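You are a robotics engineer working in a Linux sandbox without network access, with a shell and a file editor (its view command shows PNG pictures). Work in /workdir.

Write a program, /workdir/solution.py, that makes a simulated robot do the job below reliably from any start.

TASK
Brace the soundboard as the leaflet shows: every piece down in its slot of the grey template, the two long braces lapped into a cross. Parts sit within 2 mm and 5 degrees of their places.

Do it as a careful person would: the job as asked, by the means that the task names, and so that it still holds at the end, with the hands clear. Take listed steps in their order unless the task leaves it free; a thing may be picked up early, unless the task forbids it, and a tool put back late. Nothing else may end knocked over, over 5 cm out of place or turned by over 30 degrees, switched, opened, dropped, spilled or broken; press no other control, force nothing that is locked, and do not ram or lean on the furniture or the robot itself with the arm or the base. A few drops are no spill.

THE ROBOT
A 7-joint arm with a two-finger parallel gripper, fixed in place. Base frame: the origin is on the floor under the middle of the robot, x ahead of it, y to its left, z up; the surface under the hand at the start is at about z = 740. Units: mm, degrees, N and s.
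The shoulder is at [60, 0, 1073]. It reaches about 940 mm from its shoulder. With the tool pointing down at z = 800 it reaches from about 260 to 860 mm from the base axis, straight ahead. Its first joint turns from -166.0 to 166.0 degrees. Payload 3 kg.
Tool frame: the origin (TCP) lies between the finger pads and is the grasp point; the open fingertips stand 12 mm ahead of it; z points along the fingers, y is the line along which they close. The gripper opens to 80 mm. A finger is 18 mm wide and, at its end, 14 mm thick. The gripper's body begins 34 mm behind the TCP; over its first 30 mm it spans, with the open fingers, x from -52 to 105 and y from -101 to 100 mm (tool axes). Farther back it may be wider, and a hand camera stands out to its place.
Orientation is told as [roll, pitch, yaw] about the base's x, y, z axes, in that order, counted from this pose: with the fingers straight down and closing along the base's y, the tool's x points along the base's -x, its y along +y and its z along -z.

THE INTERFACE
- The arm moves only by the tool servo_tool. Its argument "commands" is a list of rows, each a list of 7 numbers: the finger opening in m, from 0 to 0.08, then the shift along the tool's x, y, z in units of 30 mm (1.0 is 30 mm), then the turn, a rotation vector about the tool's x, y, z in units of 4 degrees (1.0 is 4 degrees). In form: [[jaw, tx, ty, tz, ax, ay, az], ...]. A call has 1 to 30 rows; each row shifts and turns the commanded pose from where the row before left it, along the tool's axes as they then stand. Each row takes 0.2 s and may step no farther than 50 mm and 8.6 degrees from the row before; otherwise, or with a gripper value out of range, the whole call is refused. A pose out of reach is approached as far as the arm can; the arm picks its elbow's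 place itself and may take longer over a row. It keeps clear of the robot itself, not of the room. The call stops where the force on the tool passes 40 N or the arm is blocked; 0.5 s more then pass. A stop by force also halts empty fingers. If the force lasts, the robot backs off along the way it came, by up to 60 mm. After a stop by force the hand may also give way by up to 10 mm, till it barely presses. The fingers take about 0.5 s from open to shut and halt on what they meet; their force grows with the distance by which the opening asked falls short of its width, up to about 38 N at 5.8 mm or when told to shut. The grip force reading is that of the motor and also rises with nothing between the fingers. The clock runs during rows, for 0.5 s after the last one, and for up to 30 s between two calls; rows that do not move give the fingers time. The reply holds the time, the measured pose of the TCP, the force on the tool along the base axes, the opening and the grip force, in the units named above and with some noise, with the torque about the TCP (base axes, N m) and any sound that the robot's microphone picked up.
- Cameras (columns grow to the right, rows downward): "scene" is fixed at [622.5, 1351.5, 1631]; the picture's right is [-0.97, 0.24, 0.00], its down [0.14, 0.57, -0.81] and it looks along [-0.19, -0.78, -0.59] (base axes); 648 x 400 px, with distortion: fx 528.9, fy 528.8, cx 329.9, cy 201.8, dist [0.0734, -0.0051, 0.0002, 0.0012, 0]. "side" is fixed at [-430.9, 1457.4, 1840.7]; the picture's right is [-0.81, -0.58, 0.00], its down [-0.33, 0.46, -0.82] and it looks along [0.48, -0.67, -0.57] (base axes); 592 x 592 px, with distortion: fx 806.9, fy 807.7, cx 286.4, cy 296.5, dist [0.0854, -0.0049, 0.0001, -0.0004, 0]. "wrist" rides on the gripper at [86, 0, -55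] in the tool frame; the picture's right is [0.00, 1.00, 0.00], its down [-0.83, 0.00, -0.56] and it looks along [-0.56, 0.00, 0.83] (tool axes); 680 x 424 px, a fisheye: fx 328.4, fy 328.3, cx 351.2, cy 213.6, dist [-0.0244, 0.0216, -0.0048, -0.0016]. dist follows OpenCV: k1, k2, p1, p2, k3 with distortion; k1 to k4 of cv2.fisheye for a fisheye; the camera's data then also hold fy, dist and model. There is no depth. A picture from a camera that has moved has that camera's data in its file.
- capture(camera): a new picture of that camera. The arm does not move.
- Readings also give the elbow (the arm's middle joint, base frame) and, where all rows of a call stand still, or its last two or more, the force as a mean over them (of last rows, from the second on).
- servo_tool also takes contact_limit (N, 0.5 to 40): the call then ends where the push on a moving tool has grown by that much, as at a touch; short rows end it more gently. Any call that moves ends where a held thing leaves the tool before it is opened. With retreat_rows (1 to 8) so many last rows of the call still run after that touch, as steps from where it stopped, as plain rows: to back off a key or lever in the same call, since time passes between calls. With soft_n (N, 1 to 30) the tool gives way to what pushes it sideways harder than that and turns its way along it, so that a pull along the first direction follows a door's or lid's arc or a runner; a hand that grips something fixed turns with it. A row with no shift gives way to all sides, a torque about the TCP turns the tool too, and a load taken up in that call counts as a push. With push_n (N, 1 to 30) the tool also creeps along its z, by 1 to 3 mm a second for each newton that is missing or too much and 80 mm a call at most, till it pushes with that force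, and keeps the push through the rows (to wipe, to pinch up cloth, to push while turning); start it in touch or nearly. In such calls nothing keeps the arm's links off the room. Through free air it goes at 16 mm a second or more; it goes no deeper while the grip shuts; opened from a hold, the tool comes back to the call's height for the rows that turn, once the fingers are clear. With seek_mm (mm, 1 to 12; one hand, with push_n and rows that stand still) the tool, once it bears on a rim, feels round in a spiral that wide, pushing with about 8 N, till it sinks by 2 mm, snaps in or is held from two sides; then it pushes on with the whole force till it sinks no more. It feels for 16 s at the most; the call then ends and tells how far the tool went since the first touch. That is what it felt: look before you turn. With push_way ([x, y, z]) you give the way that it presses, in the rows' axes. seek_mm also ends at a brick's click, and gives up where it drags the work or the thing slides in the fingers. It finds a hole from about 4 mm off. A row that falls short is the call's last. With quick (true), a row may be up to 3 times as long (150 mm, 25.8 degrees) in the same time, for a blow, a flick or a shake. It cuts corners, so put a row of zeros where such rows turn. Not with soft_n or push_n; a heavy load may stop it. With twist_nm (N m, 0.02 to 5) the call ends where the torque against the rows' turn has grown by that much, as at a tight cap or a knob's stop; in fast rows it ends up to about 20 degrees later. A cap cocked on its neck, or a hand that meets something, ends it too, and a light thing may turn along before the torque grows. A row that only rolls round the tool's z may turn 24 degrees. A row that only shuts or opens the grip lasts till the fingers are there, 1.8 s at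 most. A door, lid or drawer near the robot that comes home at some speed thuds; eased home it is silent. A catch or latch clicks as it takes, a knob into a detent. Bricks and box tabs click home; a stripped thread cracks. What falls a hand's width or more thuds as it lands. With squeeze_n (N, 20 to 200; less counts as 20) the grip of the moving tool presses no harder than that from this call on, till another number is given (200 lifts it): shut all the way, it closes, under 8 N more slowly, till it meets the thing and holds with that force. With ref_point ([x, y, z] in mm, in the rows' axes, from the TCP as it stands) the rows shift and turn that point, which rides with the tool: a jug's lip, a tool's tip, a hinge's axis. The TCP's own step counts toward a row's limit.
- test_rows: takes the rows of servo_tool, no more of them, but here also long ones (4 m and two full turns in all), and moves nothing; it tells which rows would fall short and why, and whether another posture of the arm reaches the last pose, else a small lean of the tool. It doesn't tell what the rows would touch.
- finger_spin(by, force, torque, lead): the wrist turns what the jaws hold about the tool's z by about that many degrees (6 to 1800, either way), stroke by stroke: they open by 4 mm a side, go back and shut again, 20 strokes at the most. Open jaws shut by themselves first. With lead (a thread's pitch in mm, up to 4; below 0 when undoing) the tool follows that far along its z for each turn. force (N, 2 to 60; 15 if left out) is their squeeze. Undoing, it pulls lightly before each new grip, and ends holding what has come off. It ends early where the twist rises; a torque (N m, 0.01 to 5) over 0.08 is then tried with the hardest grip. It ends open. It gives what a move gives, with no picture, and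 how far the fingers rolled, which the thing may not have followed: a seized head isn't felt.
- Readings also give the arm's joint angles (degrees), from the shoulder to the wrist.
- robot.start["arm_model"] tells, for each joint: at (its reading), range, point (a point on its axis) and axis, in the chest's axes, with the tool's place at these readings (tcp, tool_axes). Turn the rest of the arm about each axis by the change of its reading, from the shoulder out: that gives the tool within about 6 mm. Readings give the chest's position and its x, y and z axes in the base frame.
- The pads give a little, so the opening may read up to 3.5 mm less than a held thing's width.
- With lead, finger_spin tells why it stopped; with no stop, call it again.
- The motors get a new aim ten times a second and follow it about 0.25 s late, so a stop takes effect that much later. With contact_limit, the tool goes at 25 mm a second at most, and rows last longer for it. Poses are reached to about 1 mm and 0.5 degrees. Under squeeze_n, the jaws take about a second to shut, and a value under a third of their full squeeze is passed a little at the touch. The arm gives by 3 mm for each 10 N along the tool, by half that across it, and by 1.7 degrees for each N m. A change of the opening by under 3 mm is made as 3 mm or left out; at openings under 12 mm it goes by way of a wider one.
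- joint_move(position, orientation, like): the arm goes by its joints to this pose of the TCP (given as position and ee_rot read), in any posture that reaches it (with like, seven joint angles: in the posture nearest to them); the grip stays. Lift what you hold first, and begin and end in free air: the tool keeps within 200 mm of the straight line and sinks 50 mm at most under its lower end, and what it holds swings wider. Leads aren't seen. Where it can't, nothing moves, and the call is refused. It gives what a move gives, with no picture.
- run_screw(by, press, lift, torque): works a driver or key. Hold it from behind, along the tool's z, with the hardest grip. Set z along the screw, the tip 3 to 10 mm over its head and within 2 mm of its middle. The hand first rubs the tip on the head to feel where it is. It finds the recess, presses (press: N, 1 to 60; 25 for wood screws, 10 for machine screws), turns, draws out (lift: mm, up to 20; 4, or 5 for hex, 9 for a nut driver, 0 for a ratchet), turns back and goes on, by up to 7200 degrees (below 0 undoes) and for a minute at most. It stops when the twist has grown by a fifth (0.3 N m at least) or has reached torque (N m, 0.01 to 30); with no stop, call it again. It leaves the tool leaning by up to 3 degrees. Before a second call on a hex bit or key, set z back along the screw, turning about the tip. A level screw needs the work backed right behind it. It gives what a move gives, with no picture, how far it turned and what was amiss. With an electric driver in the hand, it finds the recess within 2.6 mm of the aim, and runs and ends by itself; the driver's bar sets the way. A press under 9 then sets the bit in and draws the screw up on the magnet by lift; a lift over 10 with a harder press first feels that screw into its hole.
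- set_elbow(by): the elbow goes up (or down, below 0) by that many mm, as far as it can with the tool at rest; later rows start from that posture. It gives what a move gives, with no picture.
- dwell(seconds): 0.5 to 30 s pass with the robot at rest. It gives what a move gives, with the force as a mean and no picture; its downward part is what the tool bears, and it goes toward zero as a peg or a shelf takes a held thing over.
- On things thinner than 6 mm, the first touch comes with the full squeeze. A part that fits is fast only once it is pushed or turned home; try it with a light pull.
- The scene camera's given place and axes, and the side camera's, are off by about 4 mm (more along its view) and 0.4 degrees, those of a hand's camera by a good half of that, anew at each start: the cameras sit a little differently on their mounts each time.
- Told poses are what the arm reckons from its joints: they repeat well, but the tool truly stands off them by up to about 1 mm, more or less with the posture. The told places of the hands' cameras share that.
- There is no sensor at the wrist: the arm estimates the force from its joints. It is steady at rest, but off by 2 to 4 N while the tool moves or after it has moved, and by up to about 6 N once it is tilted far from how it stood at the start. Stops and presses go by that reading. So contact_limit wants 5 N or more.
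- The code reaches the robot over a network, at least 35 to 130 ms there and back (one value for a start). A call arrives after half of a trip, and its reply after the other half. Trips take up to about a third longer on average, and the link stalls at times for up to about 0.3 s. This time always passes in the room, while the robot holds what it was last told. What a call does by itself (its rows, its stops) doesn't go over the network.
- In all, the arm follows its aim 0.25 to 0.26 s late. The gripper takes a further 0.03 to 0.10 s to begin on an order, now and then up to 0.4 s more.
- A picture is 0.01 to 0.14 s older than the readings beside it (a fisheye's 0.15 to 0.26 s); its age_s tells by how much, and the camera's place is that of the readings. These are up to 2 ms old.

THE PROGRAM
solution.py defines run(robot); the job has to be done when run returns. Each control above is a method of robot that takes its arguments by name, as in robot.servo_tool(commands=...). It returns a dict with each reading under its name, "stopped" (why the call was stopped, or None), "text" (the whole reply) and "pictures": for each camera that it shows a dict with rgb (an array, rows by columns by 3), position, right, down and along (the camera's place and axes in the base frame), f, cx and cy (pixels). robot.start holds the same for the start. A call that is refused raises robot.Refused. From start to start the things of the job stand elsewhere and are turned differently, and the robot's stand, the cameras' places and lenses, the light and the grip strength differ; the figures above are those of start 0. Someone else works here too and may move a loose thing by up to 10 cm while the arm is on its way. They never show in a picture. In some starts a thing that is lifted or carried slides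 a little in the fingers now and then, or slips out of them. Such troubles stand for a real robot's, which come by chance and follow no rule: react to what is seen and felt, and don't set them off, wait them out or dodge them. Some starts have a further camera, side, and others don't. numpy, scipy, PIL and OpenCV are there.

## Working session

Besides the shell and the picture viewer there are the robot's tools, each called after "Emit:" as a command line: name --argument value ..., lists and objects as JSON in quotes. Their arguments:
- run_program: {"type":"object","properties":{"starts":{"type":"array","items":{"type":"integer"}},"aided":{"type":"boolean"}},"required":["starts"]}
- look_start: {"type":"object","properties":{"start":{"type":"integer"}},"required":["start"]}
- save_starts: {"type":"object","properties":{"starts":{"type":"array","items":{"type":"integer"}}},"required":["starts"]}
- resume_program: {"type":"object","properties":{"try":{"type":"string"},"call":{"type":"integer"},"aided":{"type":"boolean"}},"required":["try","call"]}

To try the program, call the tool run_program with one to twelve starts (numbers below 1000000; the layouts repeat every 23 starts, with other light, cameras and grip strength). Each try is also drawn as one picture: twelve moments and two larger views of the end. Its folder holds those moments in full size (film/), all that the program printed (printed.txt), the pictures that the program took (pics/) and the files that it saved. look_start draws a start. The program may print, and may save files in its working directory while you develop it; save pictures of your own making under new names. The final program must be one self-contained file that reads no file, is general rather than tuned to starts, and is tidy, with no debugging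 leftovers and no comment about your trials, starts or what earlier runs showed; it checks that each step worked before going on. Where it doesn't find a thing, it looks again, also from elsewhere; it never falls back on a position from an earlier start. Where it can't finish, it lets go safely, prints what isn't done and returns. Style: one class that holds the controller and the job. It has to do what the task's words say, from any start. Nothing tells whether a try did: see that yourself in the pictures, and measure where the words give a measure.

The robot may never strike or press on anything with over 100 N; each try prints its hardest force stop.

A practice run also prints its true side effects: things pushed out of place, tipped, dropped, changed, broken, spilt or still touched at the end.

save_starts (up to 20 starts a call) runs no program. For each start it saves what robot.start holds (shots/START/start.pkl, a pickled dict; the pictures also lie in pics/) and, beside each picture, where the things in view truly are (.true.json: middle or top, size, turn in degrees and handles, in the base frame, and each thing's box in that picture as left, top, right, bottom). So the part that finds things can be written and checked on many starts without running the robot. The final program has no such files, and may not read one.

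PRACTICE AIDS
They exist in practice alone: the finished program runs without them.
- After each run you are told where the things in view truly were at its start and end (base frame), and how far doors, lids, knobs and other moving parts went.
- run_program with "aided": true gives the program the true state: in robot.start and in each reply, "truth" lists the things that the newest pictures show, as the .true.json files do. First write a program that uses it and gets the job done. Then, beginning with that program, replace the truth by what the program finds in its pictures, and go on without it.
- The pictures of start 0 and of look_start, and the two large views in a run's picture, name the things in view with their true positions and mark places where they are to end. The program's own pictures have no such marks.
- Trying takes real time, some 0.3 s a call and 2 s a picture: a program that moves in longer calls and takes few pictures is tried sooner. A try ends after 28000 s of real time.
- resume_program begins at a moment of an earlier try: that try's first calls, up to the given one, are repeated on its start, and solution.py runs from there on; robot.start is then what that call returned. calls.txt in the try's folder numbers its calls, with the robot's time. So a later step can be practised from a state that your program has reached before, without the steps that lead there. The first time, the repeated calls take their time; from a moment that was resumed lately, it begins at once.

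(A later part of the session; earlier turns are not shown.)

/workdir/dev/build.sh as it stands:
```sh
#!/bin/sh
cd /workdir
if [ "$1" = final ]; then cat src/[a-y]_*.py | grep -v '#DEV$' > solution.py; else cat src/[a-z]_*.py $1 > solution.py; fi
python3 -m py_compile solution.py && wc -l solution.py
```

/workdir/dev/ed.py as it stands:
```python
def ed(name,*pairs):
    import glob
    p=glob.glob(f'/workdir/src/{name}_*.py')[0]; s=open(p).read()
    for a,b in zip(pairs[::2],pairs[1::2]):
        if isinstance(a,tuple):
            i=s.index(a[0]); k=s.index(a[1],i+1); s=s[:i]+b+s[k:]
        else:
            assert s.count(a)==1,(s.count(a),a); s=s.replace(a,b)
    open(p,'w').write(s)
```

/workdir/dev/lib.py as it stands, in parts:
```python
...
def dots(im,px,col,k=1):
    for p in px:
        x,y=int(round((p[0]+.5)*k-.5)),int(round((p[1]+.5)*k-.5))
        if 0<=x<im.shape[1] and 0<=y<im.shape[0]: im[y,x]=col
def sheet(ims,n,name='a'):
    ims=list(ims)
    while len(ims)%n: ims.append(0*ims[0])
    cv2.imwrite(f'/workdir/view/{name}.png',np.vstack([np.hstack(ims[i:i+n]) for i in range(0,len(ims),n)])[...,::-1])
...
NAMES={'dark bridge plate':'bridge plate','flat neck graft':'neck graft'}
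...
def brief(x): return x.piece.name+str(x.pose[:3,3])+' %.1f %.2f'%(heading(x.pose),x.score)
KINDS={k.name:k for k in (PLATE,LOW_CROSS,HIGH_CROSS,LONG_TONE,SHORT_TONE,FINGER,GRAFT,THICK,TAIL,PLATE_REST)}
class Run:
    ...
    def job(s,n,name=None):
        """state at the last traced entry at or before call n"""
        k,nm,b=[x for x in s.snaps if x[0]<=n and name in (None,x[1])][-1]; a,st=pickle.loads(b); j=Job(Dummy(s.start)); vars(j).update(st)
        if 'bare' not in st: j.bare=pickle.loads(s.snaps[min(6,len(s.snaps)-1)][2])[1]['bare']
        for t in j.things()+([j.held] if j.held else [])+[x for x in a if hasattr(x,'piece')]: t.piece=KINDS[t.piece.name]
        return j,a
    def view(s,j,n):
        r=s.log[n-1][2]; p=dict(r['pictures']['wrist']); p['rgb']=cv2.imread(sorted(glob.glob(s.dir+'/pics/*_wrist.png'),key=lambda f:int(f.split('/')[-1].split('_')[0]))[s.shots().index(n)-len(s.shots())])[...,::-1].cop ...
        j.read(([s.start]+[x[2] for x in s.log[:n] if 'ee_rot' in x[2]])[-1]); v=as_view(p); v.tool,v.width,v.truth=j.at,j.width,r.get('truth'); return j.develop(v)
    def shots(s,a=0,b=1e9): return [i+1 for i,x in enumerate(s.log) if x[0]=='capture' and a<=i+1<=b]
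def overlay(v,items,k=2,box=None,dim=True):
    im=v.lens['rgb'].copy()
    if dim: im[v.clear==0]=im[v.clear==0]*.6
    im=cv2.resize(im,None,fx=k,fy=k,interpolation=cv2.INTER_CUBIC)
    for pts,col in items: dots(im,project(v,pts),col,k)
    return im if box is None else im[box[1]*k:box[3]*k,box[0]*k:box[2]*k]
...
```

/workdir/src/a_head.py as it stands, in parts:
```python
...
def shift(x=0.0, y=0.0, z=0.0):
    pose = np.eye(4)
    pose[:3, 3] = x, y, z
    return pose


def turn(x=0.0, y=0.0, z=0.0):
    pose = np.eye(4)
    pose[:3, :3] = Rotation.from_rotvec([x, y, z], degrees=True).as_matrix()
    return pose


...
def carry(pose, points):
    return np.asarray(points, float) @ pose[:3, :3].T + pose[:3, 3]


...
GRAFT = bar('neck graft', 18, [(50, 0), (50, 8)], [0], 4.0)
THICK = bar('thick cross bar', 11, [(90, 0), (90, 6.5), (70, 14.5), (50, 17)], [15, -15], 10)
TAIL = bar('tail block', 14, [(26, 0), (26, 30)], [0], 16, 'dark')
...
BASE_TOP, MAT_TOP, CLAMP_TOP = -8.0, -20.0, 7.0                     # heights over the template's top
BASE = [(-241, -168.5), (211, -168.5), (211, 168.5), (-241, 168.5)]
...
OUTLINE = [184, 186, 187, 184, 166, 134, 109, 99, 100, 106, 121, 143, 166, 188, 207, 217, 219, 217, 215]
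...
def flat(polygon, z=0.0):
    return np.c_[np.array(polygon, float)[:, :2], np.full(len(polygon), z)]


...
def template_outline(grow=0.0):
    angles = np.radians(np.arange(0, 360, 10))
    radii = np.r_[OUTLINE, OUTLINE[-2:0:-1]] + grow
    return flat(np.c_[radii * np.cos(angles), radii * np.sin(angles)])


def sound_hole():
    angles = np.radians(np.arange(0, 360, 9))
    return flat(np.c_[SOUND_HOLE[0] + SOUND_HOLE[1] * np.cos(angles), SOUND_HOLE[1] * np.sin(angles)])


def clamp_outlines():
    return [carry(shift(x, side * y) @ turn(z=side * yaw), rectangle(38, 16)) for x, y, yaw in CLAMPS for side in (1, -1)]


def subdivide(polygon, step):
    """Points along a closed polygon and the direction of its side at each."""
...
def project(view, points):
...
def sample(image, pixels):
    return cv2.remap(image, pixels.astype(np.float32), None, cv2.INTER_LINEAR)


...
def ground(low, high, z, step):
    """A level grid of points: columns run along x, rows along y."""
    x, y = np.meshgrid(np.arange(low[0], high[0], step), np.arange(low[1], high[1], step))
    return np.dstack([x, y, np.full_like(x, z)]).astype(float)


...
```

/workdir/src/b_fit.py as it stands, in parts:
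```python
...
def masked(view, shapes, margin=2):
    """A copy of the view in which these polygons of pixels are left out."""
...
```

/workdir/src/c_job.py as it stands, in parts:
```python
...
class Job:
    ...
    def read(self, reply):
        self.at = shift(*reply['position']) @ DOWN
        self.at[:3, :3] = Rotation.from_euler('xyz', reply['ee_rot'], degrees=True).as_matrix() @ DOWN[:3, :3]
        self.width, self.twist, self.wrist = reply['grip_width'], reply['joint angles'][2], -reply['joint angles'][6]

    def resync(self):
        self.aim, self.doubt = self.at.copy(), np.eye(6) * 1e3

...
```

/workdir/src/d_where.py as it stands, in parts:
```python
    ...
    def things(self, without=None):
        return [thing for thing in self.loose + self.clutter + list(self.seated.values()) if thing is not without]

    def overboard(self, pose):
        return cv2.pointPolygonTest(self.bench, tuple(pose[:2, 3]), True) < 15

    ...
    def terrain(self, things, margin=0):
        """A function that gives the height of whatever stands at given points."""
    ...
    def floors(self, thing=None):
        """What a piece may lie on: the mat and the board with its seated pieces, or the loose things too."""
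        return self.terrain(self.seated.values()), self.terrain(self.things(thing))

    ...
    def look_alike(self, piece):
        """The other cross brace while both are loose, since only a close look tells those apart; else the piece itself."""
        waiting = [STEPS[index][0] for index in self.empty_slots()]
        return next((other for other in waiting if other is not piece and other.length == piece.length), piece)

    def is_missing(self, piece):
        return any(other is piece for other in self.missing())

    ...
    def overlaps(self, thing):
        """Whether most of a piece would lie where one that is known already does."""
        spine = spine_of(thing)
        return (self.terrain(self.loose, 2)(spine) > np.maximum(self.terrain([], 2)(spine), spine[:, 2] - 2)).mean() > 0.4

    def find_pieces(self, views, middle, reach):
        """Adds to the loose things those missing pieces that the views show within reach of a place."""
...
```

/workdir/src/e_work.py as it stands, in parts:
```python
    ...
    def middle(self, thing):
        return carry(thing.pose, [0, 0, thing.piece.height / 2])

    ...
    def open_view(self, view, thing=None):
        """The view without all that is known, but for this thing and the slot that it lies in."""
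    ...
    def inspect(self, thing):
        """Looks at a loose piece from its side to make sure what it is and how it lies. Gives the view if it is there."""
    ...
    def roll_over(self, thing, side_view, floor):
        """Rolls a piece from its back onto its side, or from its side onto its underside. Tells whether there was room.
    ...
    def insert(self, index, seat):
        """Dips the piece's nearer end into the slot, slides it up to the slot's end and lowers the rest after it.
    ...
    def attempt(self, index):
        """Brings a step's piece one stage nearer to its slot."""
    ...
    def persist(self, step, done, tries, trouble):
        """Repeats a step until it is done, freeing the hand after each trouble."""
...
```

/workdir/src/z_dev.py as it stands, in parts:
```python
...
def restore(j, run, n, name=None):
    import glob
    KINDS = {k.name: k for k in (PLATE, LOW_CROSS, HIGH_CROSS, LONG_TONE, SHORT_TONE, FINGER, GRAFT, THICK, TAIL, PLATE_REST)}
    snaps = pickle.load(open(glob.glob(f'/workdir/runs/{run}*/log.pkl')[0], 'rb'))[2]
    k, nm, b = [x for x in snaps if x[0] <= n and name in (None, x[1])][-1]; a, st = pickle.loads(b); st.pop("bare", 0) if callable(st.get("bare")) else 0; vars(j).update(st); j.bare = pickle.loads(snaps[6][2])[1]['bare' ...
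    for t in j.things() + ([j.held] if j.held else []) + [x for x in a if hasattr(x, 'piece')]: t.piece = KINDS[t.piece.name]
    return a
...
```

```bash
cd /workdir; python3 - <<'E'
import sys; sys.path.insert(0,'/workdir/dev')
from ed import ed
ed('d','''    def overboard(self, pose):
        return cv2.pointPolygonTest(self.bench, tuple(pose[:2, 3]), True) < 15
''','''    def overboard(self, pose, margin=15):
        return cv2.pointPolygonTest(self.bench, tuple(pose[:2, 3]), True) < margin
''','''            for thing in sorted(found, key=lambda thing: -thing.score):
                if thing.score > 0.53 and not self.is_missing(thing.piece):
                    thing.piece = self.look_alike(thing.piece)
                if thing.score > 0.53 and self.is_missing(thing.piece) and not self.overlaps(thing):
''','''            for thing in sorted((thing for thing in found if thing.score > 0.53), key=lambda thing: -thing.score):
                if not self.is_missing(thing.piece):
                    thing.piece = self.look_alike(thing.piece)
                if self.is_missing(thing.piece) and not self.overlaps(thing) and not self.overboard(thing.pose, 3):
''')
E
cat > dev/exp16.py <<'E'
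def DEV(j):
    at,w,tw,wr=j.at,j.width,j.twist,j.wrist; restore(j,'039_start133',341,'inspect'); j.at,j.width,j.twist,j.wrist=at,w,tw,wr; j.resync()
    try: j.persist(lambda: j.attempt(10), lambda: 10 in j.seated, 24, 'no')
    except RuntimeError as e: print(e)
    for piece in (THICK,GRAFT,TAIL,THICK,THICK):
        thing=next(t for t in j.loose if t.piece is piece); v=j.inspect(thing); out=[piece.name]
        if piece is THICK:
            true=thing.pose; thing.pose=true@shift(z=piece.height)@turn(180); s=j.sight
            j.sight=lambda th,tool,v,f: (setattr(th,'pose',true),s(th,tool,v,f),setattr(th,'pose',th.pose@shift(z=piece.height)@turn(180)))
            out.append(j.roll_over(thing,v,j.terrain(j.things(thing),1))); del j.sight
            for k in range(3):
                v=j.inspect(thing); out.append(v and np.round(thing.pose[2,:3],1))
                if v is None or thing.pose[2,2]>.7: break
                j.roll_over(thing,v,j.terrain(j.things(thing),1))
        print(*out)
E
dev/build.sh dev/exp16.py; sed -n 338,344p runs/039_start133/calls.txt | cut -c1-100
```

```text
1693 solution.py
338 697.1 s capture
339 700.1 s servo_tool
340 700.2 s capture
341 703.2 s set_elbow
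342 706.6 s servo_tool
343 706.7 s capture
344 711.0 s servo_tool
```

Emit:
resume_program --try "039_start133" --call 341 --aided true

```text
start 133: the program ran to its end; ended at 790 s after 39 calls; force stops 0; side effects: none; picture: runs/040_start133/film.png
truly, at the start (base frame, mm): top-notched cross brace middle [253.0, 544.0, 748.0], turned 50.0 degrees; bottom-notched cross brace middle [593.0, 148.0, 748.0], turned 45.0 degrees; thick cross bar middle [720.0, 146.0, 748.0], turned 30.0 degrees; long tone bar middle [342.0, 723.0, 747.0], turned -36.0 degrees; short tone bar middle [66.0, 421.0, 747.0], turned 17.0 degrees; finger brace middle [289.0, 527.0, 746.0], turned 50.0 degrees; finger brace middle [41.0, 590.0, 746.0], turned 29.0 degrees; finger brace middle [250.0, 674.0, 746.0], turned 31.0 degrees; finger brace middle [452.0, 1.0, 746.0], turned 111.0 degrees; finger brace middle [681.0, -46.0, 746.0], turned -106.0 degrees; finger brace middle [800.0, 68.0, 746.0], turned -134.0 degrees; flat neck graft middle [557.0, 6.0, 744.0], turned -162.0 degrees; tail block middle [108.0, 505.0, 755.0], turned 109.0 degrees; dark bridge plate middle [816.0, 152.0, 753.0], turned -49.0 degrees; bracing leaflet middle [714.0, 479.0, 873.0], turned -46.0 degrees
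truly, at the end (base frame, mm): top-notched cross brace middle [382.0, 297.0, 763.0], turned 0.0 degrees; bottom-notched cross brace middle [417.0, 333.0, 763.0], turned -90.0 degrees; thick cross bar middle [720.0, 146.0, 748.0], turned 30.0 degrees; long tone bar middle [332.0, 389.0, 762.0], turned -121.0 degrees; short tone bar middle [298.0, 409.0, 762.0], turned 59.0 degrees; finger brace middle [448.0, 369.0, 761.0], turned 0.0 degrees; finger brace middle [345.0, 265.0, 761.0], turned -90.0 degrees; finger brace middle [449.0, 409.0, 761.0], turned 0.0 degrees; finger brace middle [445.0, 194.0, 761.0], turned -45.0 degrees; finger brace middle [305.0, 265.0, 761.0], turned -90.0 degrees; finger brace middle [520.0, 269.0, 761.0], turned -45.0 degrees; flat neck graft middle [557.0, 6.0, 744.0], turned -162.0 degrees; tail block middle [108.0, 505.0, 755.0], turned 109.0 degrees; dark bridge plate middle [366.0, 347.0, 757.0], turned -45.0 degrees; wooden rest middle [814.0, 155.0, 745.0], turned 39.0 degrees; bracing leaflet middle [714.0, 479.0, 873.0], turned -46.0 degrees
call last):
  File "solution.py", line 1675, in run
    try: DEV(j) if 'DEV' in globals() else j.run()
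         ~~~^^^
  File "solution.py", line 1688, in DEV
    out.append(j.roll_over(thing,v,j.terrain(j.things(thing),1))); del j.sight
               ~~~~~~~~~~~^^^^^^^^^^^^^^^^^^^^^^^^^^^^^^^^^^^^^^
  File "solution.py", line 1654, in g
    SNAPS.append((len(REC.log), name, pickle.dumps(([x for x in a if not hasattr(x, 'rgb') and not callable(x)] if name != 'find_pieces' else list(a[1:]), {k: v for k, v in vars(self).items() if k != 'robot' and (k != 'bare' or len(SNAPS) < 7)}))))
                                      ~~~~~~~~~~~~^^^^^^^^^^^^^^^^^^^^^^^^^^^^^^^^^^^^^^^^^^^^^^^^^^^^^^^^^^^^^^^^^^^^^^^^^^^^^^^^^^^^^^^^^^^^^^^^^^^^^^^^^^^^^^^^^^^^^^^^^^^^^^^^^^^^^^^^^^^^^^^^^^^^^^^^^^^^^^^^^^^^^^^^^^^^^^^^^^^^^^^^^^^^^^^^^^^^
AttributeError: Can't get local object 'DEV.<locals>.<lambda>'

calls 39 cpu 1 seated 11
```

```bash
cd /workdir; grep -v "trim\|missing" runs/040_start133/trace.txt | cut -c1-130 | grep "side\|rolled"; dev/build.sh dev/exp11.py
```

```text
3    side finger brace(455.4 -3.6 752.0 86.2)0.88
8    rolled 14 [-0.19 -5.7   1.58] [-0.3, 0.7, 0.4]
11    side finger brace(462.1 -4.3 743.5 87.6)0.92
16    rolled 14 [ 0.05 -3.08  2.85] [-1.4, 1.1, 0.8]
19    side finger brace(460.5 -4.0 740.2 87.9)0.94
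37    side finger brace(445.2 195.5 755.2 -44.9)0.83
39    side thick cross bar(719.9 148.1 740.4 30.6)0.89
1699 solution.py
```

Emit:
run_program --starts '[138,141,145,150]' --aided true

```text
start 138: the program ran to its end; ended at 4549 s after 2343 calls; force stops 1, the hardest at 40 N; side effects: none; picture: runs/041_start138/film.png
truly, at the start (base frame, mm): top-notched cross brace middle [398.0, 506.0, 748.0], turned -2.0 degrees; bottom-notched cross brace middle [424.0, -21.0, 748.0], turned -2.0 degrees; thick cross bar middle [503.0, -60.0, 748.0], turned 1.0 degrees; long tone bar middle [413.0, 570.0, 747.0], turned 6.0 degrees; short tone bar middle [259.0, 585.0, 747.0], turned -53.0 degrees; finger brace middle [356.0, 607.0, 746.0], turned -177.0 degrees; finger brace middle [598.0, 510.0, 746.0], turned -43.0 degrees; finger brace middle [319.0, 719.0, 746.0], turned -143.0 degrees; finger brace middle [401.0, -245.0, 746.0], turned 103.0 degrees; finger brace middle [496.0, -285.0, 746.0], turned -173.0 degrees; finger brace middle [500.0, -227.0, 746.0], turned 120.0 degrees; flat neck graft middle [308.0, -133.0, 744.0], turned -151.0 degrees; tail block middle [482.0, 654.0, 755.0], turned -92.0 degrees; dark bridge plate middle [505.0, -145.0, 753.0], turned -110.0 degrees
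truly, at the end (base frame, mm): top-notched cross brace middle [381.0, 240.0, 763.0], turned -45.0 degrees; bottom-notched cross brace middle [430.0, 240.0, 763.0], turned -135.0 degrees; thick cross bar middle [405.0, 88.0, 763.0], turned 0.0 degrees; long tone bar middle [411.0, 340.0, 762.0], turned 14.0 degrees; short tone bar middle [399.0, 378.0, 762.0], turned -166.0 degrees; finger brace middle [478.0, 244.0, 761.0], turned 135.0 degrees; finger brace middle [554.0, 316.0, 764.0], turned -51.0 degrees; finger brace middle [507.0, 272.0, 761.0], turned 135.0 degrees; finger brace middle [331.0, 243.0, 761.0], turned -135.0 degrees; finger brace middle [458.0, 122.0, 761.0], turned -90.0 degrees; finger brace middle [303.0, 271.0, 761.0], turned -135.0 degrees; flat neck graft middle [405.0, 58.0, 759.0], turned 0.0 degrees; tail block middle [404.0, 415.0, 770.0], turned 180.0 degrees; dark bridge plate middle [405.0, 286.0, 757.0], turned -90.0 degrees; bracing leaflet middle [752.0, 176.0, 873.0], turned -91.0 degrees
FAILED 10 688 no finger brace was found
calls 2343 cpu 304 seated 13

start 141: the program ran to its end; ended at 1639 s after 827 calls; force stops 0; side effects: none; picture: runs/041_start141/film.png
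truly, at the start (base frame, mm): top-notched cross brace middle [264.0, 610.0, 748.0], turned 49.0 degrees; bottom-notched cross brace middle [612.0, 155.0, 748.0], turned 46.0 degrees; thick cross bar middle [728.0, 213.0, 748.0], turned -126.0 degrees; long tone bar middle [297.0, 690.0, 747.0], turned 44.0 degrees; short tone bar middle [102.0, 800.0, 747.0], turned -85.0 degrees; finger brace middle [234.0, 671.0, 746.0], turned -121.0 degrees; finger brace middle [176.0, 675.0, 746.0], turned 94.0 degrees; finger brace middle [205.0, 324.0, 746.0], turned -21.0 degrees; finger brace middle [689.0, -5.0, 746.0], turned -135.0 degrees; finger brace middle [746.0, 323.0, 746.0], turned 59.0 degrees; finger brace middle [573.0, 47.0, 746.0], turned 27.0 degrees; flat neck graft middle [638.0, -42.0, 744.0], turned -61.0 degrees; tail block middle [272.0, 761.0, 755.0], turned 162.0 degrees; dark bridge plate middle [728.0, 116.0, 753.0], turned -40.0 degrees
truly, at the end (base frame, mm): top-notched cross brace middle [382.0, 368.0, 763.0], turned 0.0 degrees; bottom-notched cross brace middle [417.0, 403.0, 763.0], turned -90.0 degrees; thick cross bar middle [507.0, 279.0, 763.0], turned -135.0 degrees; long tone bar middle [332.0, 459.0, 762.0], turned 59.0 degrees; short tone bar middle [298.0, 479.0, 762.0], turned -121.0 degrees; finger brace middle [450.0, 480.0, 761.0], turned 180.0 degrees; finger brace middle [449.0, 439.0, 761.0], turned 0.0 degrees; finger brace middle [345.0, 335.0, 761.0], turned 90.0 degrees; finger brace middle [445.0, 265.0, 761.0], turned -45.0 degrees; finger brace middle [520.0, 340.0, 761.0], turned 135.0 degrees; finger brace middle [305.0, 335.0, 761.0], turned 90.0 degrees; flat neck graft middle [528.0, 256.0, 759.0],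 turned 45.0 degrees; tail block middle [276.0, 510.0, 770.0], turned -135.0 degrees; dark bridge plate middle [367.0, 418.0, 757.0], turned -45.0 degrees; bracing leaflet middle [646.0, 623.0, 873.0], turned -45.0 degrees
calls 827 cpu 53 seated 14

start 145: the program ran to its end; ended at 3830 s after 1894 calls; force stops 1, the hardest at 40 N; side effects: none; picture: runs/041_start145/film.png
truly, at the start (base frame, mm): top-notched cross brace middle [123.0, 659.0, 748.0], turned -151.0 degrees; bottom-notched cross brace middle [883.0, -6.0, 748.0], turned -153.0 degrees; thick cross bar middle [678.0, 83.0, 748.0], turned 56.0 degrees; long tone bar middle [281.0, 570.0, 747.0], turned 45.0 degrees; short tone bar middle [243.0, 493.0, 747.0], turned 45.0 degrees; finger brace middle [81.0, 458.0, 746.0], turned 87.0 degrees; finger brace middle [370.0, 682.0, 746.0], turned -15.0 degrees; finger brace middle [301.0, 727.0, 746.0], turned -17.0 degrees; finger brace middle [383.0, 76.0, 746.0], turned 119.0 degrees; finger brace middle [656.0, 343.0, 746.0], turned 150.0 degrees; finger brace middle [787.0, 202.0, 746.0], turned 76.0 degrees; flat neck graft middle [669.0, -55.0, 744.0], turned 71.0 degrees; tail block middle [133.0, 509.0, 755.0], turned 2.0 degrees; dark bridge plate middle [852.0, 89.0, 753.0], turned -45.0 degrees
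truly, at the end (base frame, mm): top-notched cross brace middle [418.0, 262.0, 763.0], turned 0.0 degrees; bottom-notched cross brace middle [453.0, 297.0, 763.0], turned -90.0 degrees; thick cross bar middle [542.0, 172.0, 763.0], turned 45.0 degrees; long tone bar middle [367.0, 353.0, 762.0], turned 59.0 degrees; short tone bar middle [334.0, 373.0, 762.0], turned 59.0 degrees; finger brace middle [341.0, 229.0, 761.0], turned 90.0 degrees; finger brace middle [485.0, 374.0, 761.0], turned 0.0 degrees; finger brace middle [568.0, -2.0, 743.0], turned -13.0 degrees; finger brace middle [380.0, 229.0, 761.0], turned -90.0 degrees; finger brace middle [555.0, 235.0, 761.0], turned 135.0 degrees; finger brace middle [485.0, 334.0, 761.0], turned -180.0 degrees; flat neck graft middle [563.0, 150.0, 759.0], turned 45.0 degrees; tail block middle [310.0, 403.0, 770.0], turned 45.0 degrees; dark bridge plate middle [403.0, 312.0, 757.0], turned -45.0 degrees; bracing leaflet middle [757.0, 467.0, 873.0], turned -49.0 degrees
FAILED 10 581 no finger brace was found
calls 1894 cpu 207 seated 13

start 150: the program ran to its end; ended at 1598 s after 753 calls; force stops 0; side effects: none; picture: runs/041_start150/film.png
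truly, at the start (base frame, mm): top-notched cross brace middle [286.0, 606.0, 748.0], turned -140.0 degrees; bottom-notched cross brace middle [601.0, 198.0, 748.0], turned 45.0 degrees; thick cross bar middle [648.0, 191.0, 748.0], turned 53.0 degrees; long tone bar middle [192.0, 791.0, 747.0], turned 145.0 degrees; short tone bar middle [93.0, 431.0, 747.0], turned 128.0 degrees; finger brace middle [73.0, 505.0, 746.0], turned -31.0 degrees; finger brace middle [113.0, 698.0, 746.0], turned 43.0 degrees; finger brace middle [100.0, 598.0, 746.0], turned 180.0 degrees; finger brace middle [554.0, 59.0, 746.0], turned -92.0 degrees; finger brace middle [789.0, 101.0, 746.0], turned -128.0 degrees; finger brace middle [635.0, -32.0, 746.0], turned -26.0 degrees; flat neck graft middle [867.0, 171.0, 744.0], turned -30.0 degrees; tail block middle [200.0, 661.0, 755.0], turned 95.0 degrees; dark bridge plate middle [688.0, 90.0, 753.0], turned -37.0 degrees
truly, at the end (base frame, mm): top-notched cross brace middle [382.0, 368.0, 763.0], turned 0.0 degrees; bottom-notched cross brace middle [417.0, 403.0, 763.0], turned -90.0 degrees; thick cross bar middle [507.0, 278.0, 763.0], turned 45.0 degrees; long tone bar middle [332.0, 459.0, 762.0], turned 59.0 degrees; short tone bar middle [298.0, 479.0, 762.0], turned 59.0 degrees; finger brace middle [448.0, 440.0, 761.0], turned 0.0 degrees; finger brace middle [305.0, 335.0, 761.0], turned 90.0 degrees; finger brace middle [450.0, 480.0, 761.0], turned -180.0 degrees; finger brace middle [345.0, 335.0, 761.0], turned -90.0 degrees; finger brace middle [520.0, 340.0, 761.0], turned -45.0 degrees; finger brace middle [444.0, 266.0, 761.0], turned -45.0 degrees; flat neck graft middle [528.0, 257.0, 759.0], turned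 45.0 degrees; tail block middle [275.0, 509.0, 770.0], turned 45.0 degrees; dark bridge plate middle [367.0, 418.0, 757.0], turned -45.0 degrees; bracing leaflet middle [655.0, 650.0, 873.0], turned -34.0 degrees
calls 753 cpu 55 seated 14
```

```bash
cd /workdir; python3 dev/sum.py 041 | cut -c1-1500; python3 - <<'E'
exec(open('/workdir/dev/lib.py').read())
for name,xy in (('041_start138',(554,316)),('041_start145',(568,-2))):
    R=Run(name); last=None
    for n in R.shots():
        T=[(t['centre'],t['yaw'],t['tilt'],t['foot_top_z']) for t in R.log[n-1][2]['truth'] if 'finger' in t['name'] and norm(np.array(t['centre'][:2])-xy)<40]
        if T and T!=last: print(name,n,T); last=T
E
```

```text
041_start138 taps 16 picks 28 : 45!bridge plate*; 94!X1*; 118 suT; 127 suT; 129 gone:X1(37; 145 suT; 147 gone:X1(37; 168 suT; 182!fingers did not close on X1; 195 suT; 225!X2*; 309!long tone bar*; 357!short tone bar*; 402!F*; 414 suF; 422 dragT; 424 gone:F(560; 432 miss ['F']; 434 gone:F(478; 434 CHECK5; 468!F*; 479 miss ['F']; 481 gone:F(507; 481 CHECK6; 498 gone:F(507; 498 CHECK6; 538!F*; 548 miss ['F']; 550 gone:F(331; 550 CHECK7; 558 suT; 560 gone:F(331; 560 CHECK7; 594!F*; 606 miss ['F']; 608 gone:F(303; 608 CHECK8; 624 gone:F(303; 624 CHECK8; 656!F*; 666 miss ['F']; 668 gone:F(458; 668 CHECK9; 707 miss ['F']; 715 miss ['F']; 723 miss ['F']; 732 miss ['F']; 740 miss ['F']; 752 gone:F(552; 760 miss ['F']; 780 miss ['F']; 791 miss ['F']; 801 miss ['F']; 810 miss ['F']; 821 miss ['F']; 837!F does not lie as it seemed to; 841 gone:F(551; 849 miss ['F']; 851 gone:F(352; 851 CHECK10; 871 miss ['F']; 879 miss ['F']; 887 miss ['F']; 896 miss ['F']; 904 miss ['F']; 914 gone:F(513; 922 miss ['F']; 926 gone:F(352; 926 CHECK10; 947 miss ['F']
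041_start141 taps 14 picks 30 : 51!bridge plate*; 98!X1*; 139!X2*; 190!long tone bar*; 246!short tone bar*; 256 miss ['short tone bar']; 258 gone:short; 258 CHECK4; 281 suF; 311 suT; 346 dragT; 358!F*; 404!F*; 451!F*; 494!F*; 549!F*; 602!F*; 647!neck graft*; 688!thick cross bar*; 707!fingers did not close on thick cro; 717!fingers did not close on thick cro; 728 suT; 730 suF; 733!thick cross bar does not lie as it; 745 suT; 752!fingers met something on way to th; 762 suT; 796!tail block*
041_start145 taps 13 picks 32 : 51!bridge plate*; 97!X1*; 141!X2*; 197!long tone bar*; 245!short tone bar*; 287!F*; 309!F slipped; 321 suF; 381!F*; 394 suF; 416 suT; 427 suT; 459!F*; 508!F*; 549!F*; 595!F*; 606 miss ['F']; 609 gone:F(479; 609 CHECK10; 630 gone:F(490; 638 miss ['F']; 640 gone:F(479; 640 CHECK10; 660 gone:F(491; 668 miss ['F']; 670 gone:F(479; 670 CHECK10; 692 gone:F(489; 700 miss ['F']; 702 gone:F(479; 702 CHECK10; 722 miss ['F']; 730 miss ['F']; 738 miss ['F']; 747 miss ['F']; 756 miss ['F']; 767 gone:F(325; 776 miss ['F']; 779 gone:F(479; 779 CHECK10; 799 miss ['F']; 807 miss ['F']; 815 miss ['F']; 823 miss ['F']; 832 miss ['F']; 840 miss ['F']; 849 miss ['F']; 858 miss ['F']; 868 miss ['F']; 876 miss ['F']; 884 miss ['F']; 893 miss ['F']; 903 miss ['F']; 921 miss ['F']; 930 miss ['F']; 938 miss ['F']; 949 miss ['F']; 958 miss ['F']; 967 miss ['F']; 977 miss ['F']; 986 miss ['F']; 995 miss ['F']; 1003 miss ['F']; 1011 miss ['F']; 1020 miss ['F']; 1028 miss ['F']; 1028!no F was found; 1032 gone:F(479; 1032 CHECK10; 1051 miss ['F']
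041_start150 taps 14 picks 33 : 51!bridge plate*; 95!X1*; 107 suF; 130 suT; 161!X2*; 203!long tone bar*; 252!short tone bar*; 270 suT; 302!F*; 343!F*; 384!F*; 424!F*; 464!F*; 521!F*; 534 suF; 554 suT; 563 suT; 611!neck graft*; 659!thick cross bar*; 713!tail block*; 732 suT
041_start138 406 [([534.0, 319.0, 767.0], -48.0, 5, [760.0, 774.0])]
041_start138 424 [([554.0, 316.0, 764.0], -51.0, 23, [752.0, 776.0])]
041_start145 353 [([575.0, 3.0, 746.0], 119.0, 0, [740.0, 752.0])]
041_start145 463 [([556.0, 4.0, 746.0], 119.0, 0, [740.0, 752.0])]
041_start145 1763 [([568.0, -2.0, 743.0], -13.0, 90, [740.0, 747.0])]
```

```bash
cd /workdir; grep -v "trim\|missing" runs/041_start145/trace.txt | awk '($1>=588 && $1<=632)' | cut -c1-150; grep -v "trim\|missing" runs/041_start138/trace.txt | awk '($1>=412 && $1<=426)' | cut -c1-150; python3 - <<'E'
exec(open('/workdir/dev/lib.py').read())
ims=[]
R=Run('041_start145'); j,a=R.job(606,'find_pieces'); print(j.drops[-1], [ (t.piece.name[:6],t.pose[:3,3].round()) for t in j.loose])
for n in R.shots(596,606): 
    v=R.view(j,n); ims.append(overlay(j.open_view(v),[],1)); print([(t['centre'],t['tilt']) for t in v.truth if 'finger' in t['name'] and t['centre'][2]!=761])
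R=Run('041_start138'); j,a=R.job(432,'find_pieces')
for n in (414,424):
    v=R.view(j,n); ims.append(overlay(j.open_view(v),[],1))
sheet(ims,2)
E
```

```text
591    width 5.8 7.0 axis 1 [ 71.72 766.29 758.    91.18   0.1    0.1 ]
592 pick finger brace(300.0 727.2 739.8 163.1)0.94 . . . -> None
595 attempt TROUBLE the finger brace slipped (test)
606 find_pieces . . 240 -> None
606 recover -> None
609    side finger brace(479.7 159.3 760.0 -45.0)0.20
609 inspect finger brace(479.9 159.1 755.0 -45.0) -> None
609 check 10 -> False
627 find_pieces . . 720 -> None
630    side finger brace(495.2 236.4 763.4 163.7)0.44
630 inspect finger brace(490.1 232.3 760.1 164.4)0.75 -> None
412 find_pieces . . 240 -> None
412 recover -> None
414    side finger brace(532.4 319.3 757.0 133.1)0.79
414 inspect finger brace(532.4 319.3 757.0 133.1)0.79 -> .
414 roll_over finger brace(532.4 319.3 757.0 133.1)0.79 . . -> False
414 any_grasp finger brace(532.4 319.3 757.0 133.1)0.79 . -> None
414 any_grasp finger brace(532.4 319.3 757.0 133.1)0.79 . -> None
416    along [-1.24  7.41 -1.28] -0.92 0.82 dz None
420    stop: stopped in row 6: the force on the tool changed by as much as was asked; the commanded pos z=784.9 w=0.0 [-2.7, 0.8, 1.8]
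420    drag [28.71 -8.7   0.  ] [ 33.01 564.78 784.9   23.96  -1.4   -2.  ] [-2.7, 0.8, 1.8]
421    dragged [-3.1, 1.9, -0.7]
422 drag_clear finger brace(560.0 307.0 763.6 133.0)0.79 . . -> True
424    side finger brace(559.7 323.1 759.2 134.7)0.29
424 inspect finger brace(560.0 307.0 763.6 133.0)0.79 -> None
[491.11 188.97 783.7 ] [('tail b', array([133., 509., 740.])), ('thick ', array([678.,  84., 740.])), ('neck g', array([668., -54., 740.]))]
[([495.0, 231.0, 760.0], 99)]
[([495.0, 231.0, 760.0], 99)]
[([495.0, 231.0, 760.0], 99)]
[([495.0, 231.0, 760.0], 99)]
```

View /workdir/view/a.png

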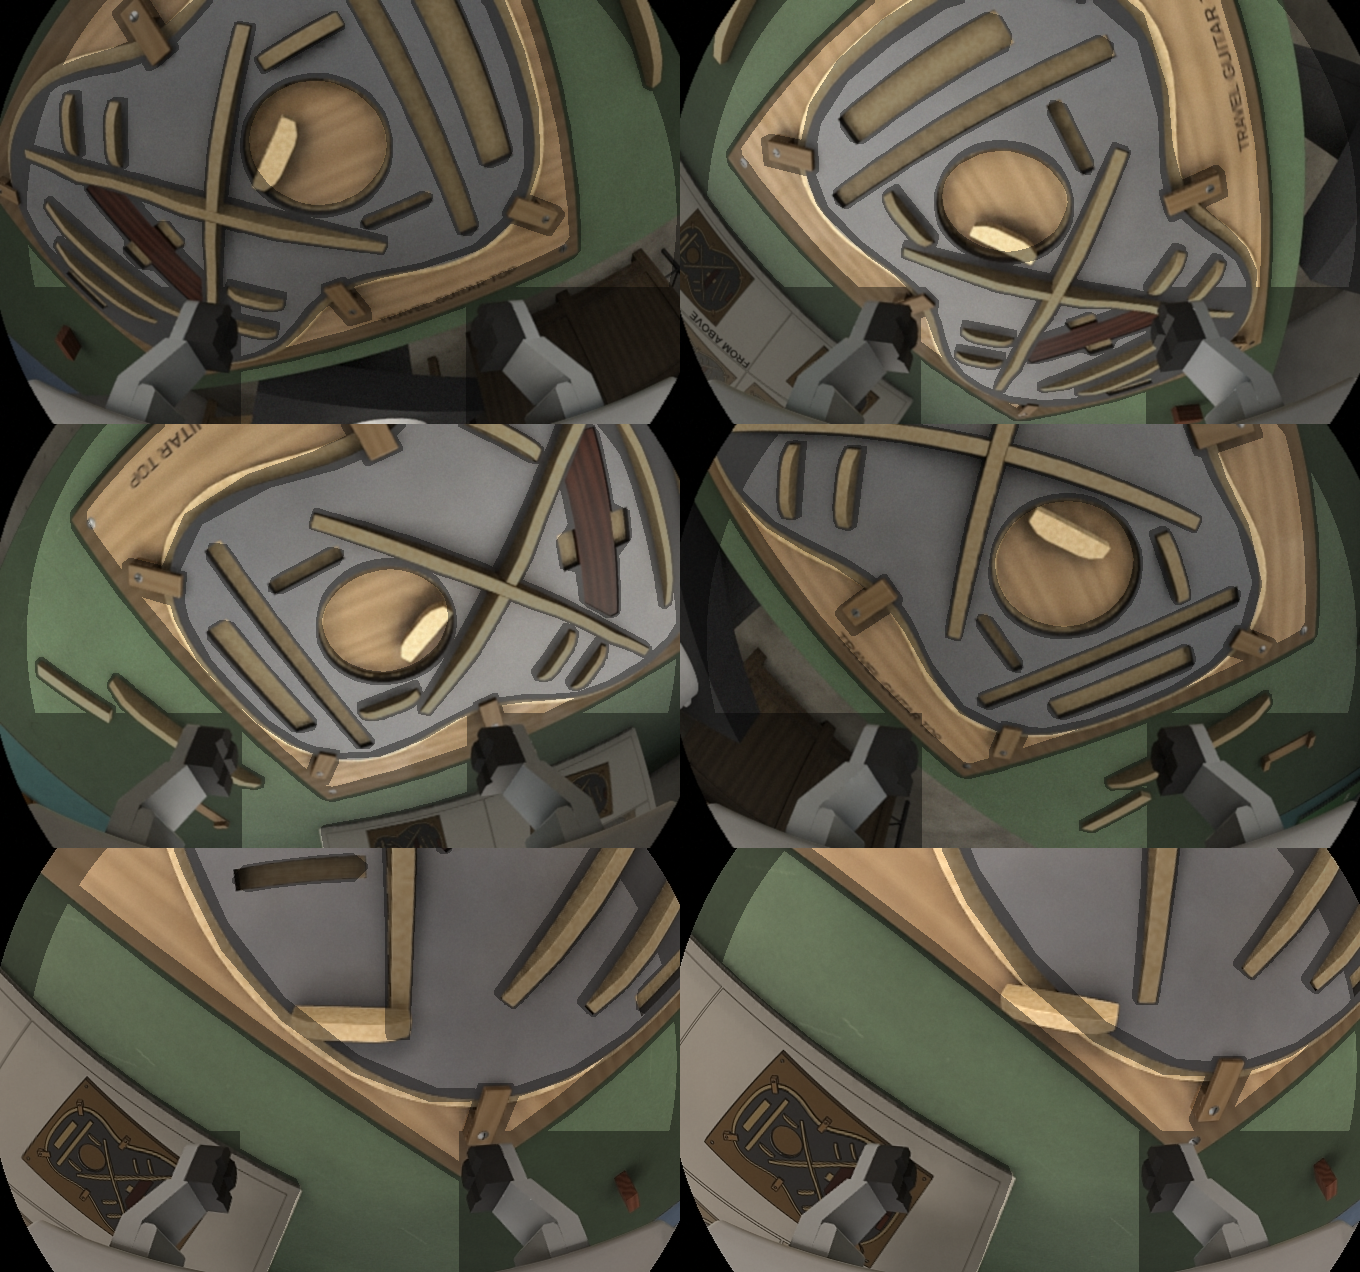

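```bash
cd /workdir; python3 - <<'E'
import sys; sys.path.insert(0,'/workdir/dev')
from ed import ed
ed('d','''            parts = [flat(BASE, BASE_TOP), template_outline(5)] + [flat(clamp, CLAMP_TOP) for clamp in clamp_outlines()]
''','''            template = np.vstack([part for ring in (template_outline(5), sound_hole()) for part in (ring, ring[:1])])
            parts = [flat(BASE, BASE_TOP), template] + [flat(clamp, CLAMP_TOP) for clamp in clamp_outlines()]
''')
E
cat > dev/t47.py <<'E'
"""why a search misses: streaks near the truth and scores with and without the rims masked. args RUN:call:x,y"""
exec(open('/workdir/dev/lib.py').read())
def note(*a): pass
for arg in sys.argv[1:]:
    name,k,xy=arg.split(':'); k=int(k); xy=np.array(eval(xy),float); R=Run(name); j,a=R.job(k,'find_pieces'); prev=max(x[0] for x in R.snaps if x[0]<k)
    S=R.shots(prev,k)[-(9 if a[1]>300 else 4):]; V=[R.view(j,n) for n in S]
    t=min((t for v in V for t in v.truth),key=lambda t:norm(t['centre'][:2]-xy)); print(arg,t['name'],t['centre'],t['yaw'],t['tilt'])
    ident=j.identify
    def spy(streak,*b):
        f=ident(streak,*b)
        if norm(streak[0]-xy)<25: print('   streak',streak[0].round(),round(np.degrees(np.arctan2(streak[1][1],streak[1][0]))),round(streak[2]),'->',brief(f) if f.score else 0)
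        return f
    j.identify=spy; old=list(j.loose); j.find_pieces(V,*a); print('  found',[brief(x) for x in j.loose[len(old):]]); j.loose=old
    piece=KINDS[NAMES.get(t['name'],t['name'])]; st=(np.array(t['centre'][:2]),turn(z=t['yaw'])[:2,0],piece.length)
    for rims in (1,0):
        if not rims: j.rims=lambda v: []
        f=ident(st,[piece],[j.open_view(v) for v in V],j.floors()); print('  from truth, rims',rims,brief(f),j.middle(f),f.pose[2,:3])
E
python3 dev/t47.py 041_start145:606:495,231 041_start138:432:554,316; python3 dev/t42.py 041_start145:630 041_start138:414 041_start138:424 041_start138:752
```

```text
041_start145:606:495,231 finger brace [495.0, 231.0, 760.0] -11.0 99
  found []
  from truth, rims 1 finger brace[495.25 233.4  764.  ] -10.9 0.49 [495.25 233.4  758.  ] [-0.  0. -1.]
  from truth, rims 0 finger brace[496.39 237.26 761.42] -10.7 0.63 [495.22 231.4  760.89] [-0.11  0.99 -0.09]
041_start138:432:554,316 finger brace [554.0, 316.0, 764.0] -51.0 23
  found []
  from truth, rims 1 finger brace[551.98 315.64 758.21] -51.0 0.76 [554.32 315.33 763.73] [-0.3  -0.26  0.92]
  from truth, rims 0 finger brace[552.09 315.58 758.31] -50.6 0.81 [554.37 315.33 763.85] [-0.28 -0.26  0.92]
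041_start145:630 finger brace[496.09 233.33 764.75] 171.3 0.69 agree 0.81 fill 1.00 [495.12 233.5  758.84] [ 0.17  0.   -0.99] ([495.0, 231.0, 760.0], -11.0, 99, [754.0, 767.0])
041_start138:414 finger brace[532.4  319.27 757.04] 133.1 0.79 agree 0.99 fill 0.99 [536.7  323.1  758.71] [0.09 0.96 0.28] ([534.0, 319.0, 767.0], -48.0, 5, [760.0, 774.0])
041_start138:424 finger brace[559.75 323.13 759.18] 134.7 0.29 agree 0.41 fill 0.66 [555.47 318.92 759.13] [ 0.25 -0.97 -0.01] ([554.0, 316.0, 764.0], -51.0, 23, [752.0, 776.0])
041_start138:752 finger brace[554.06 313.67 763.38] 118.8 0.45 agree 0.65 fill 0.99 [550.92 315.19 758.5 ] [ 0.5  -0.29 -0.81] ([554.0, 316.0, 764.0], -51.0, 23, [752.0, 776.0])
```

View /workdir/view/a.png

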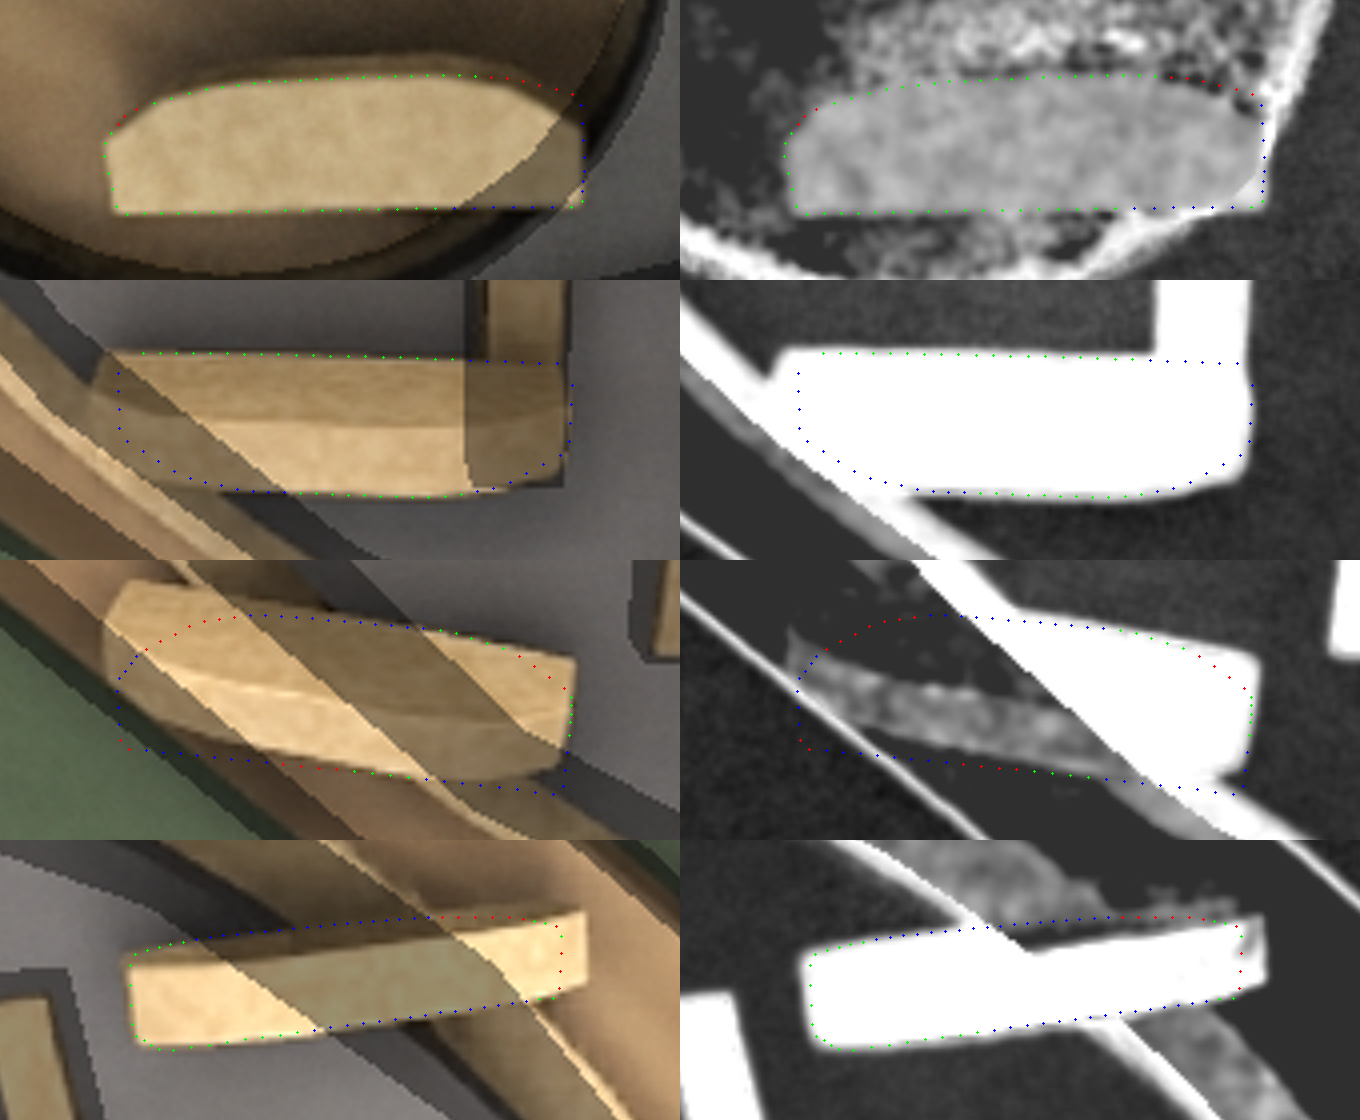

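```bash
cd /workdir; cp -r src /tmp/src_before_rims; python3 - <<'E'
import sys; sys.path.insert(0,'/workdir/dev')
from ed import ed
ed('c','''            view.pale = (view.wood * (1 - on_oak * np.clip(oaken, 0, 1))).astype(np.float32)
''','''            around = cv2.blur(view.light * on_oak, (71, 71)) / (cv2.blur(on_oak, (71, 71)) + 1e-6)
            oaken -= np.maximum(view.light - around - 0.15, 0) / 0.15
            view.pale = (view.wood * (1 - on_oak * np.clip(oaken, 0, 1))).astype(np.float32)
''')
E
python3 dev/t47.py 041_start145:606:495,231 041_start138:432:554,316; cat dev/t45.py | head -30; python3 dev/t45.py 041_start145:606:495,231 041_start138:432:554,316
```

```text
041_start145:606:495,231 finger brace [495.0, 231.0, 760.0] -11.0 99
   streak [497. 232.] 168 31 -> 0
   streak [495. 231.] 168 40 -> finger brace[495.18 233.42 764.11] 168.9 0.44
   streak [493. 231.] 166 39 -> finger brace[496.34 237.22 762.65] 169.5 0.44
   streak [497. 232.] 168 31 -> 0
  found []
  from truth, rims 1 finger brace[495.17 233.41 764.1 ] -11.0 0.44 [495.17 233.41 758.1 ] [-0.  0. -1.]
  from truth, rims 0 finger brace[495.13 233.7  764.44] -13.1 0.50 [495.13 233.7  758.44] [-0.  0. -1.]
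041_start138:432:554,316 finger brace [554.0, 316.0, 764.0] -51.0 23
  found []
  from truth, rims 1 finger brace[551.99 315.62 758.23] -51.0 0.78 [554.33 315.32 763.75] [-0.3  -0.26  0.92]
  from truth, rims 0 finger brace[552.09 315.59 758.31] -50.6 0.82 [554.36 315.34 763.86] [-0.28 -0.26  0.92]
"""evidence maps round a place: RUN:call:x,y"""
exec(open('/workdir/dev/lib.py').read())
rows=[]
for arg in sys.argv[1:]:
    name,k,xy=arg.split(':'); k=int(k); P=np.array([float(x) for x in xy.split(',')]); R=Run(name)
    j,a=R.job(k,'find_pieces'); prev=max(x[0] for x in R.snaps if x[0]<k); V=[R.view(j,n) for n in R.shots(prev,k)[-(9 if a[1]>300 else 4):]]
    O=[j.open_view(v) for v in V]; g=ground(P-170,P+170,0,1.0); g[...,2]=j.terrain([])(g); ims=[]
    v=min(V,key=lambda v:norm(project(v,np.r_[P,760])-[340,150])); ims.append(np.clip(sample(v.rgb,project(v,g+[0,0,5])),0,255).astype(np.uint8))
    for lift in (3,13,22):
        c=np.fmin.reduce(seen_from_above(O,'pale',g+[0,0,lift])); im=grey(np.nan_to_num(c)); im[np.isnan(c)]=(0,0,160); im[c>.55]=(255,255,0)
        for m,w,l in streaks(c[::2,::2],g[::2,::2]): cv2.line(im,tuple((m-w*l/2-P+170).astype(int)),tuple((m+w*l/2-P+170).astype(int)),(255,0,0),1)
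        ims.append(im)
    rows+=ims; print(arg,a,[p.name for p in j.missing()][:4])
sheet(rows,4)
041_start145:606:495,231 [array([491.11, 188.97, 740.  ]), 240] ['finger brace']
041_start138:432:554,316 [array([564.14, 310.66, 739.9 ]), 240] ['finger brace']
```

View /workdir/view/a.png

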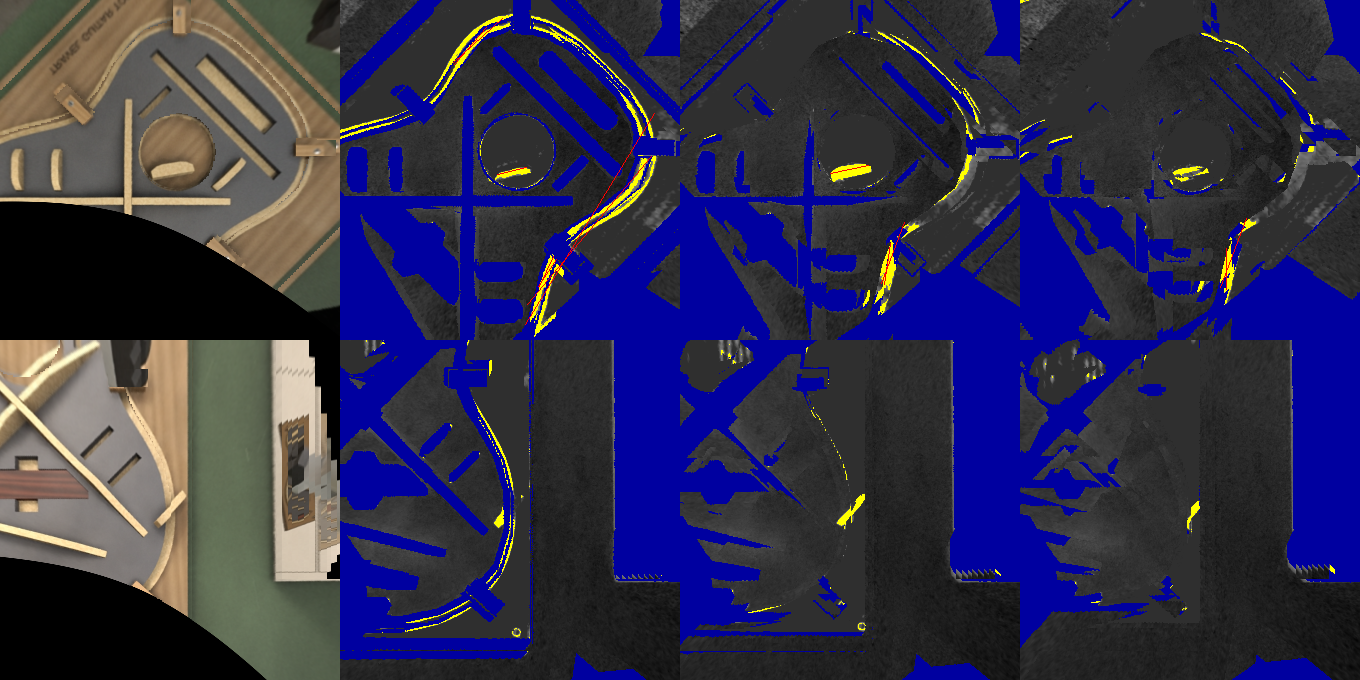

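```bash
cd /workdir; cat > /tmp/a.py <<'E'
exec(open('/workdir/dev/lib.py').read())
ang=np.radians(np.arange(0,360,2.5)); rr=np.arange(-12,22,.25); base=np.interp(np.degrees(ang),np.arange(0,361,10),np.r_[OUTLINE,OUTLINE[-2::-1]])
rows=[]
for name in ('039_start132','039_start136'):
    R=Run(name); j,a=R.job(40,'inspect'); V=[R.view(j,n) for n in R.shots(0,30)[1:2]]; v=V[0]
    ims=[]
    for z in (0,-5):
        g=ground((-250,-175),(220,175),z,0.5); im=np.clip(sample(v.rgb,project(v,carry(j.board,g))),0,255).astype(np.uint8)
        for grow,col in ((0,(255,0,0)),(9,(0,0,255))):
            dots(im,(subdivide(template_outline(grow),2)[0][:,:2]+[250,175])*2,col)
        ims.append(im)
    rows.append(ims[1])
sheet(rows[:1],1)
E
python3 /tmp/a.py
```

```text
(no output)
```

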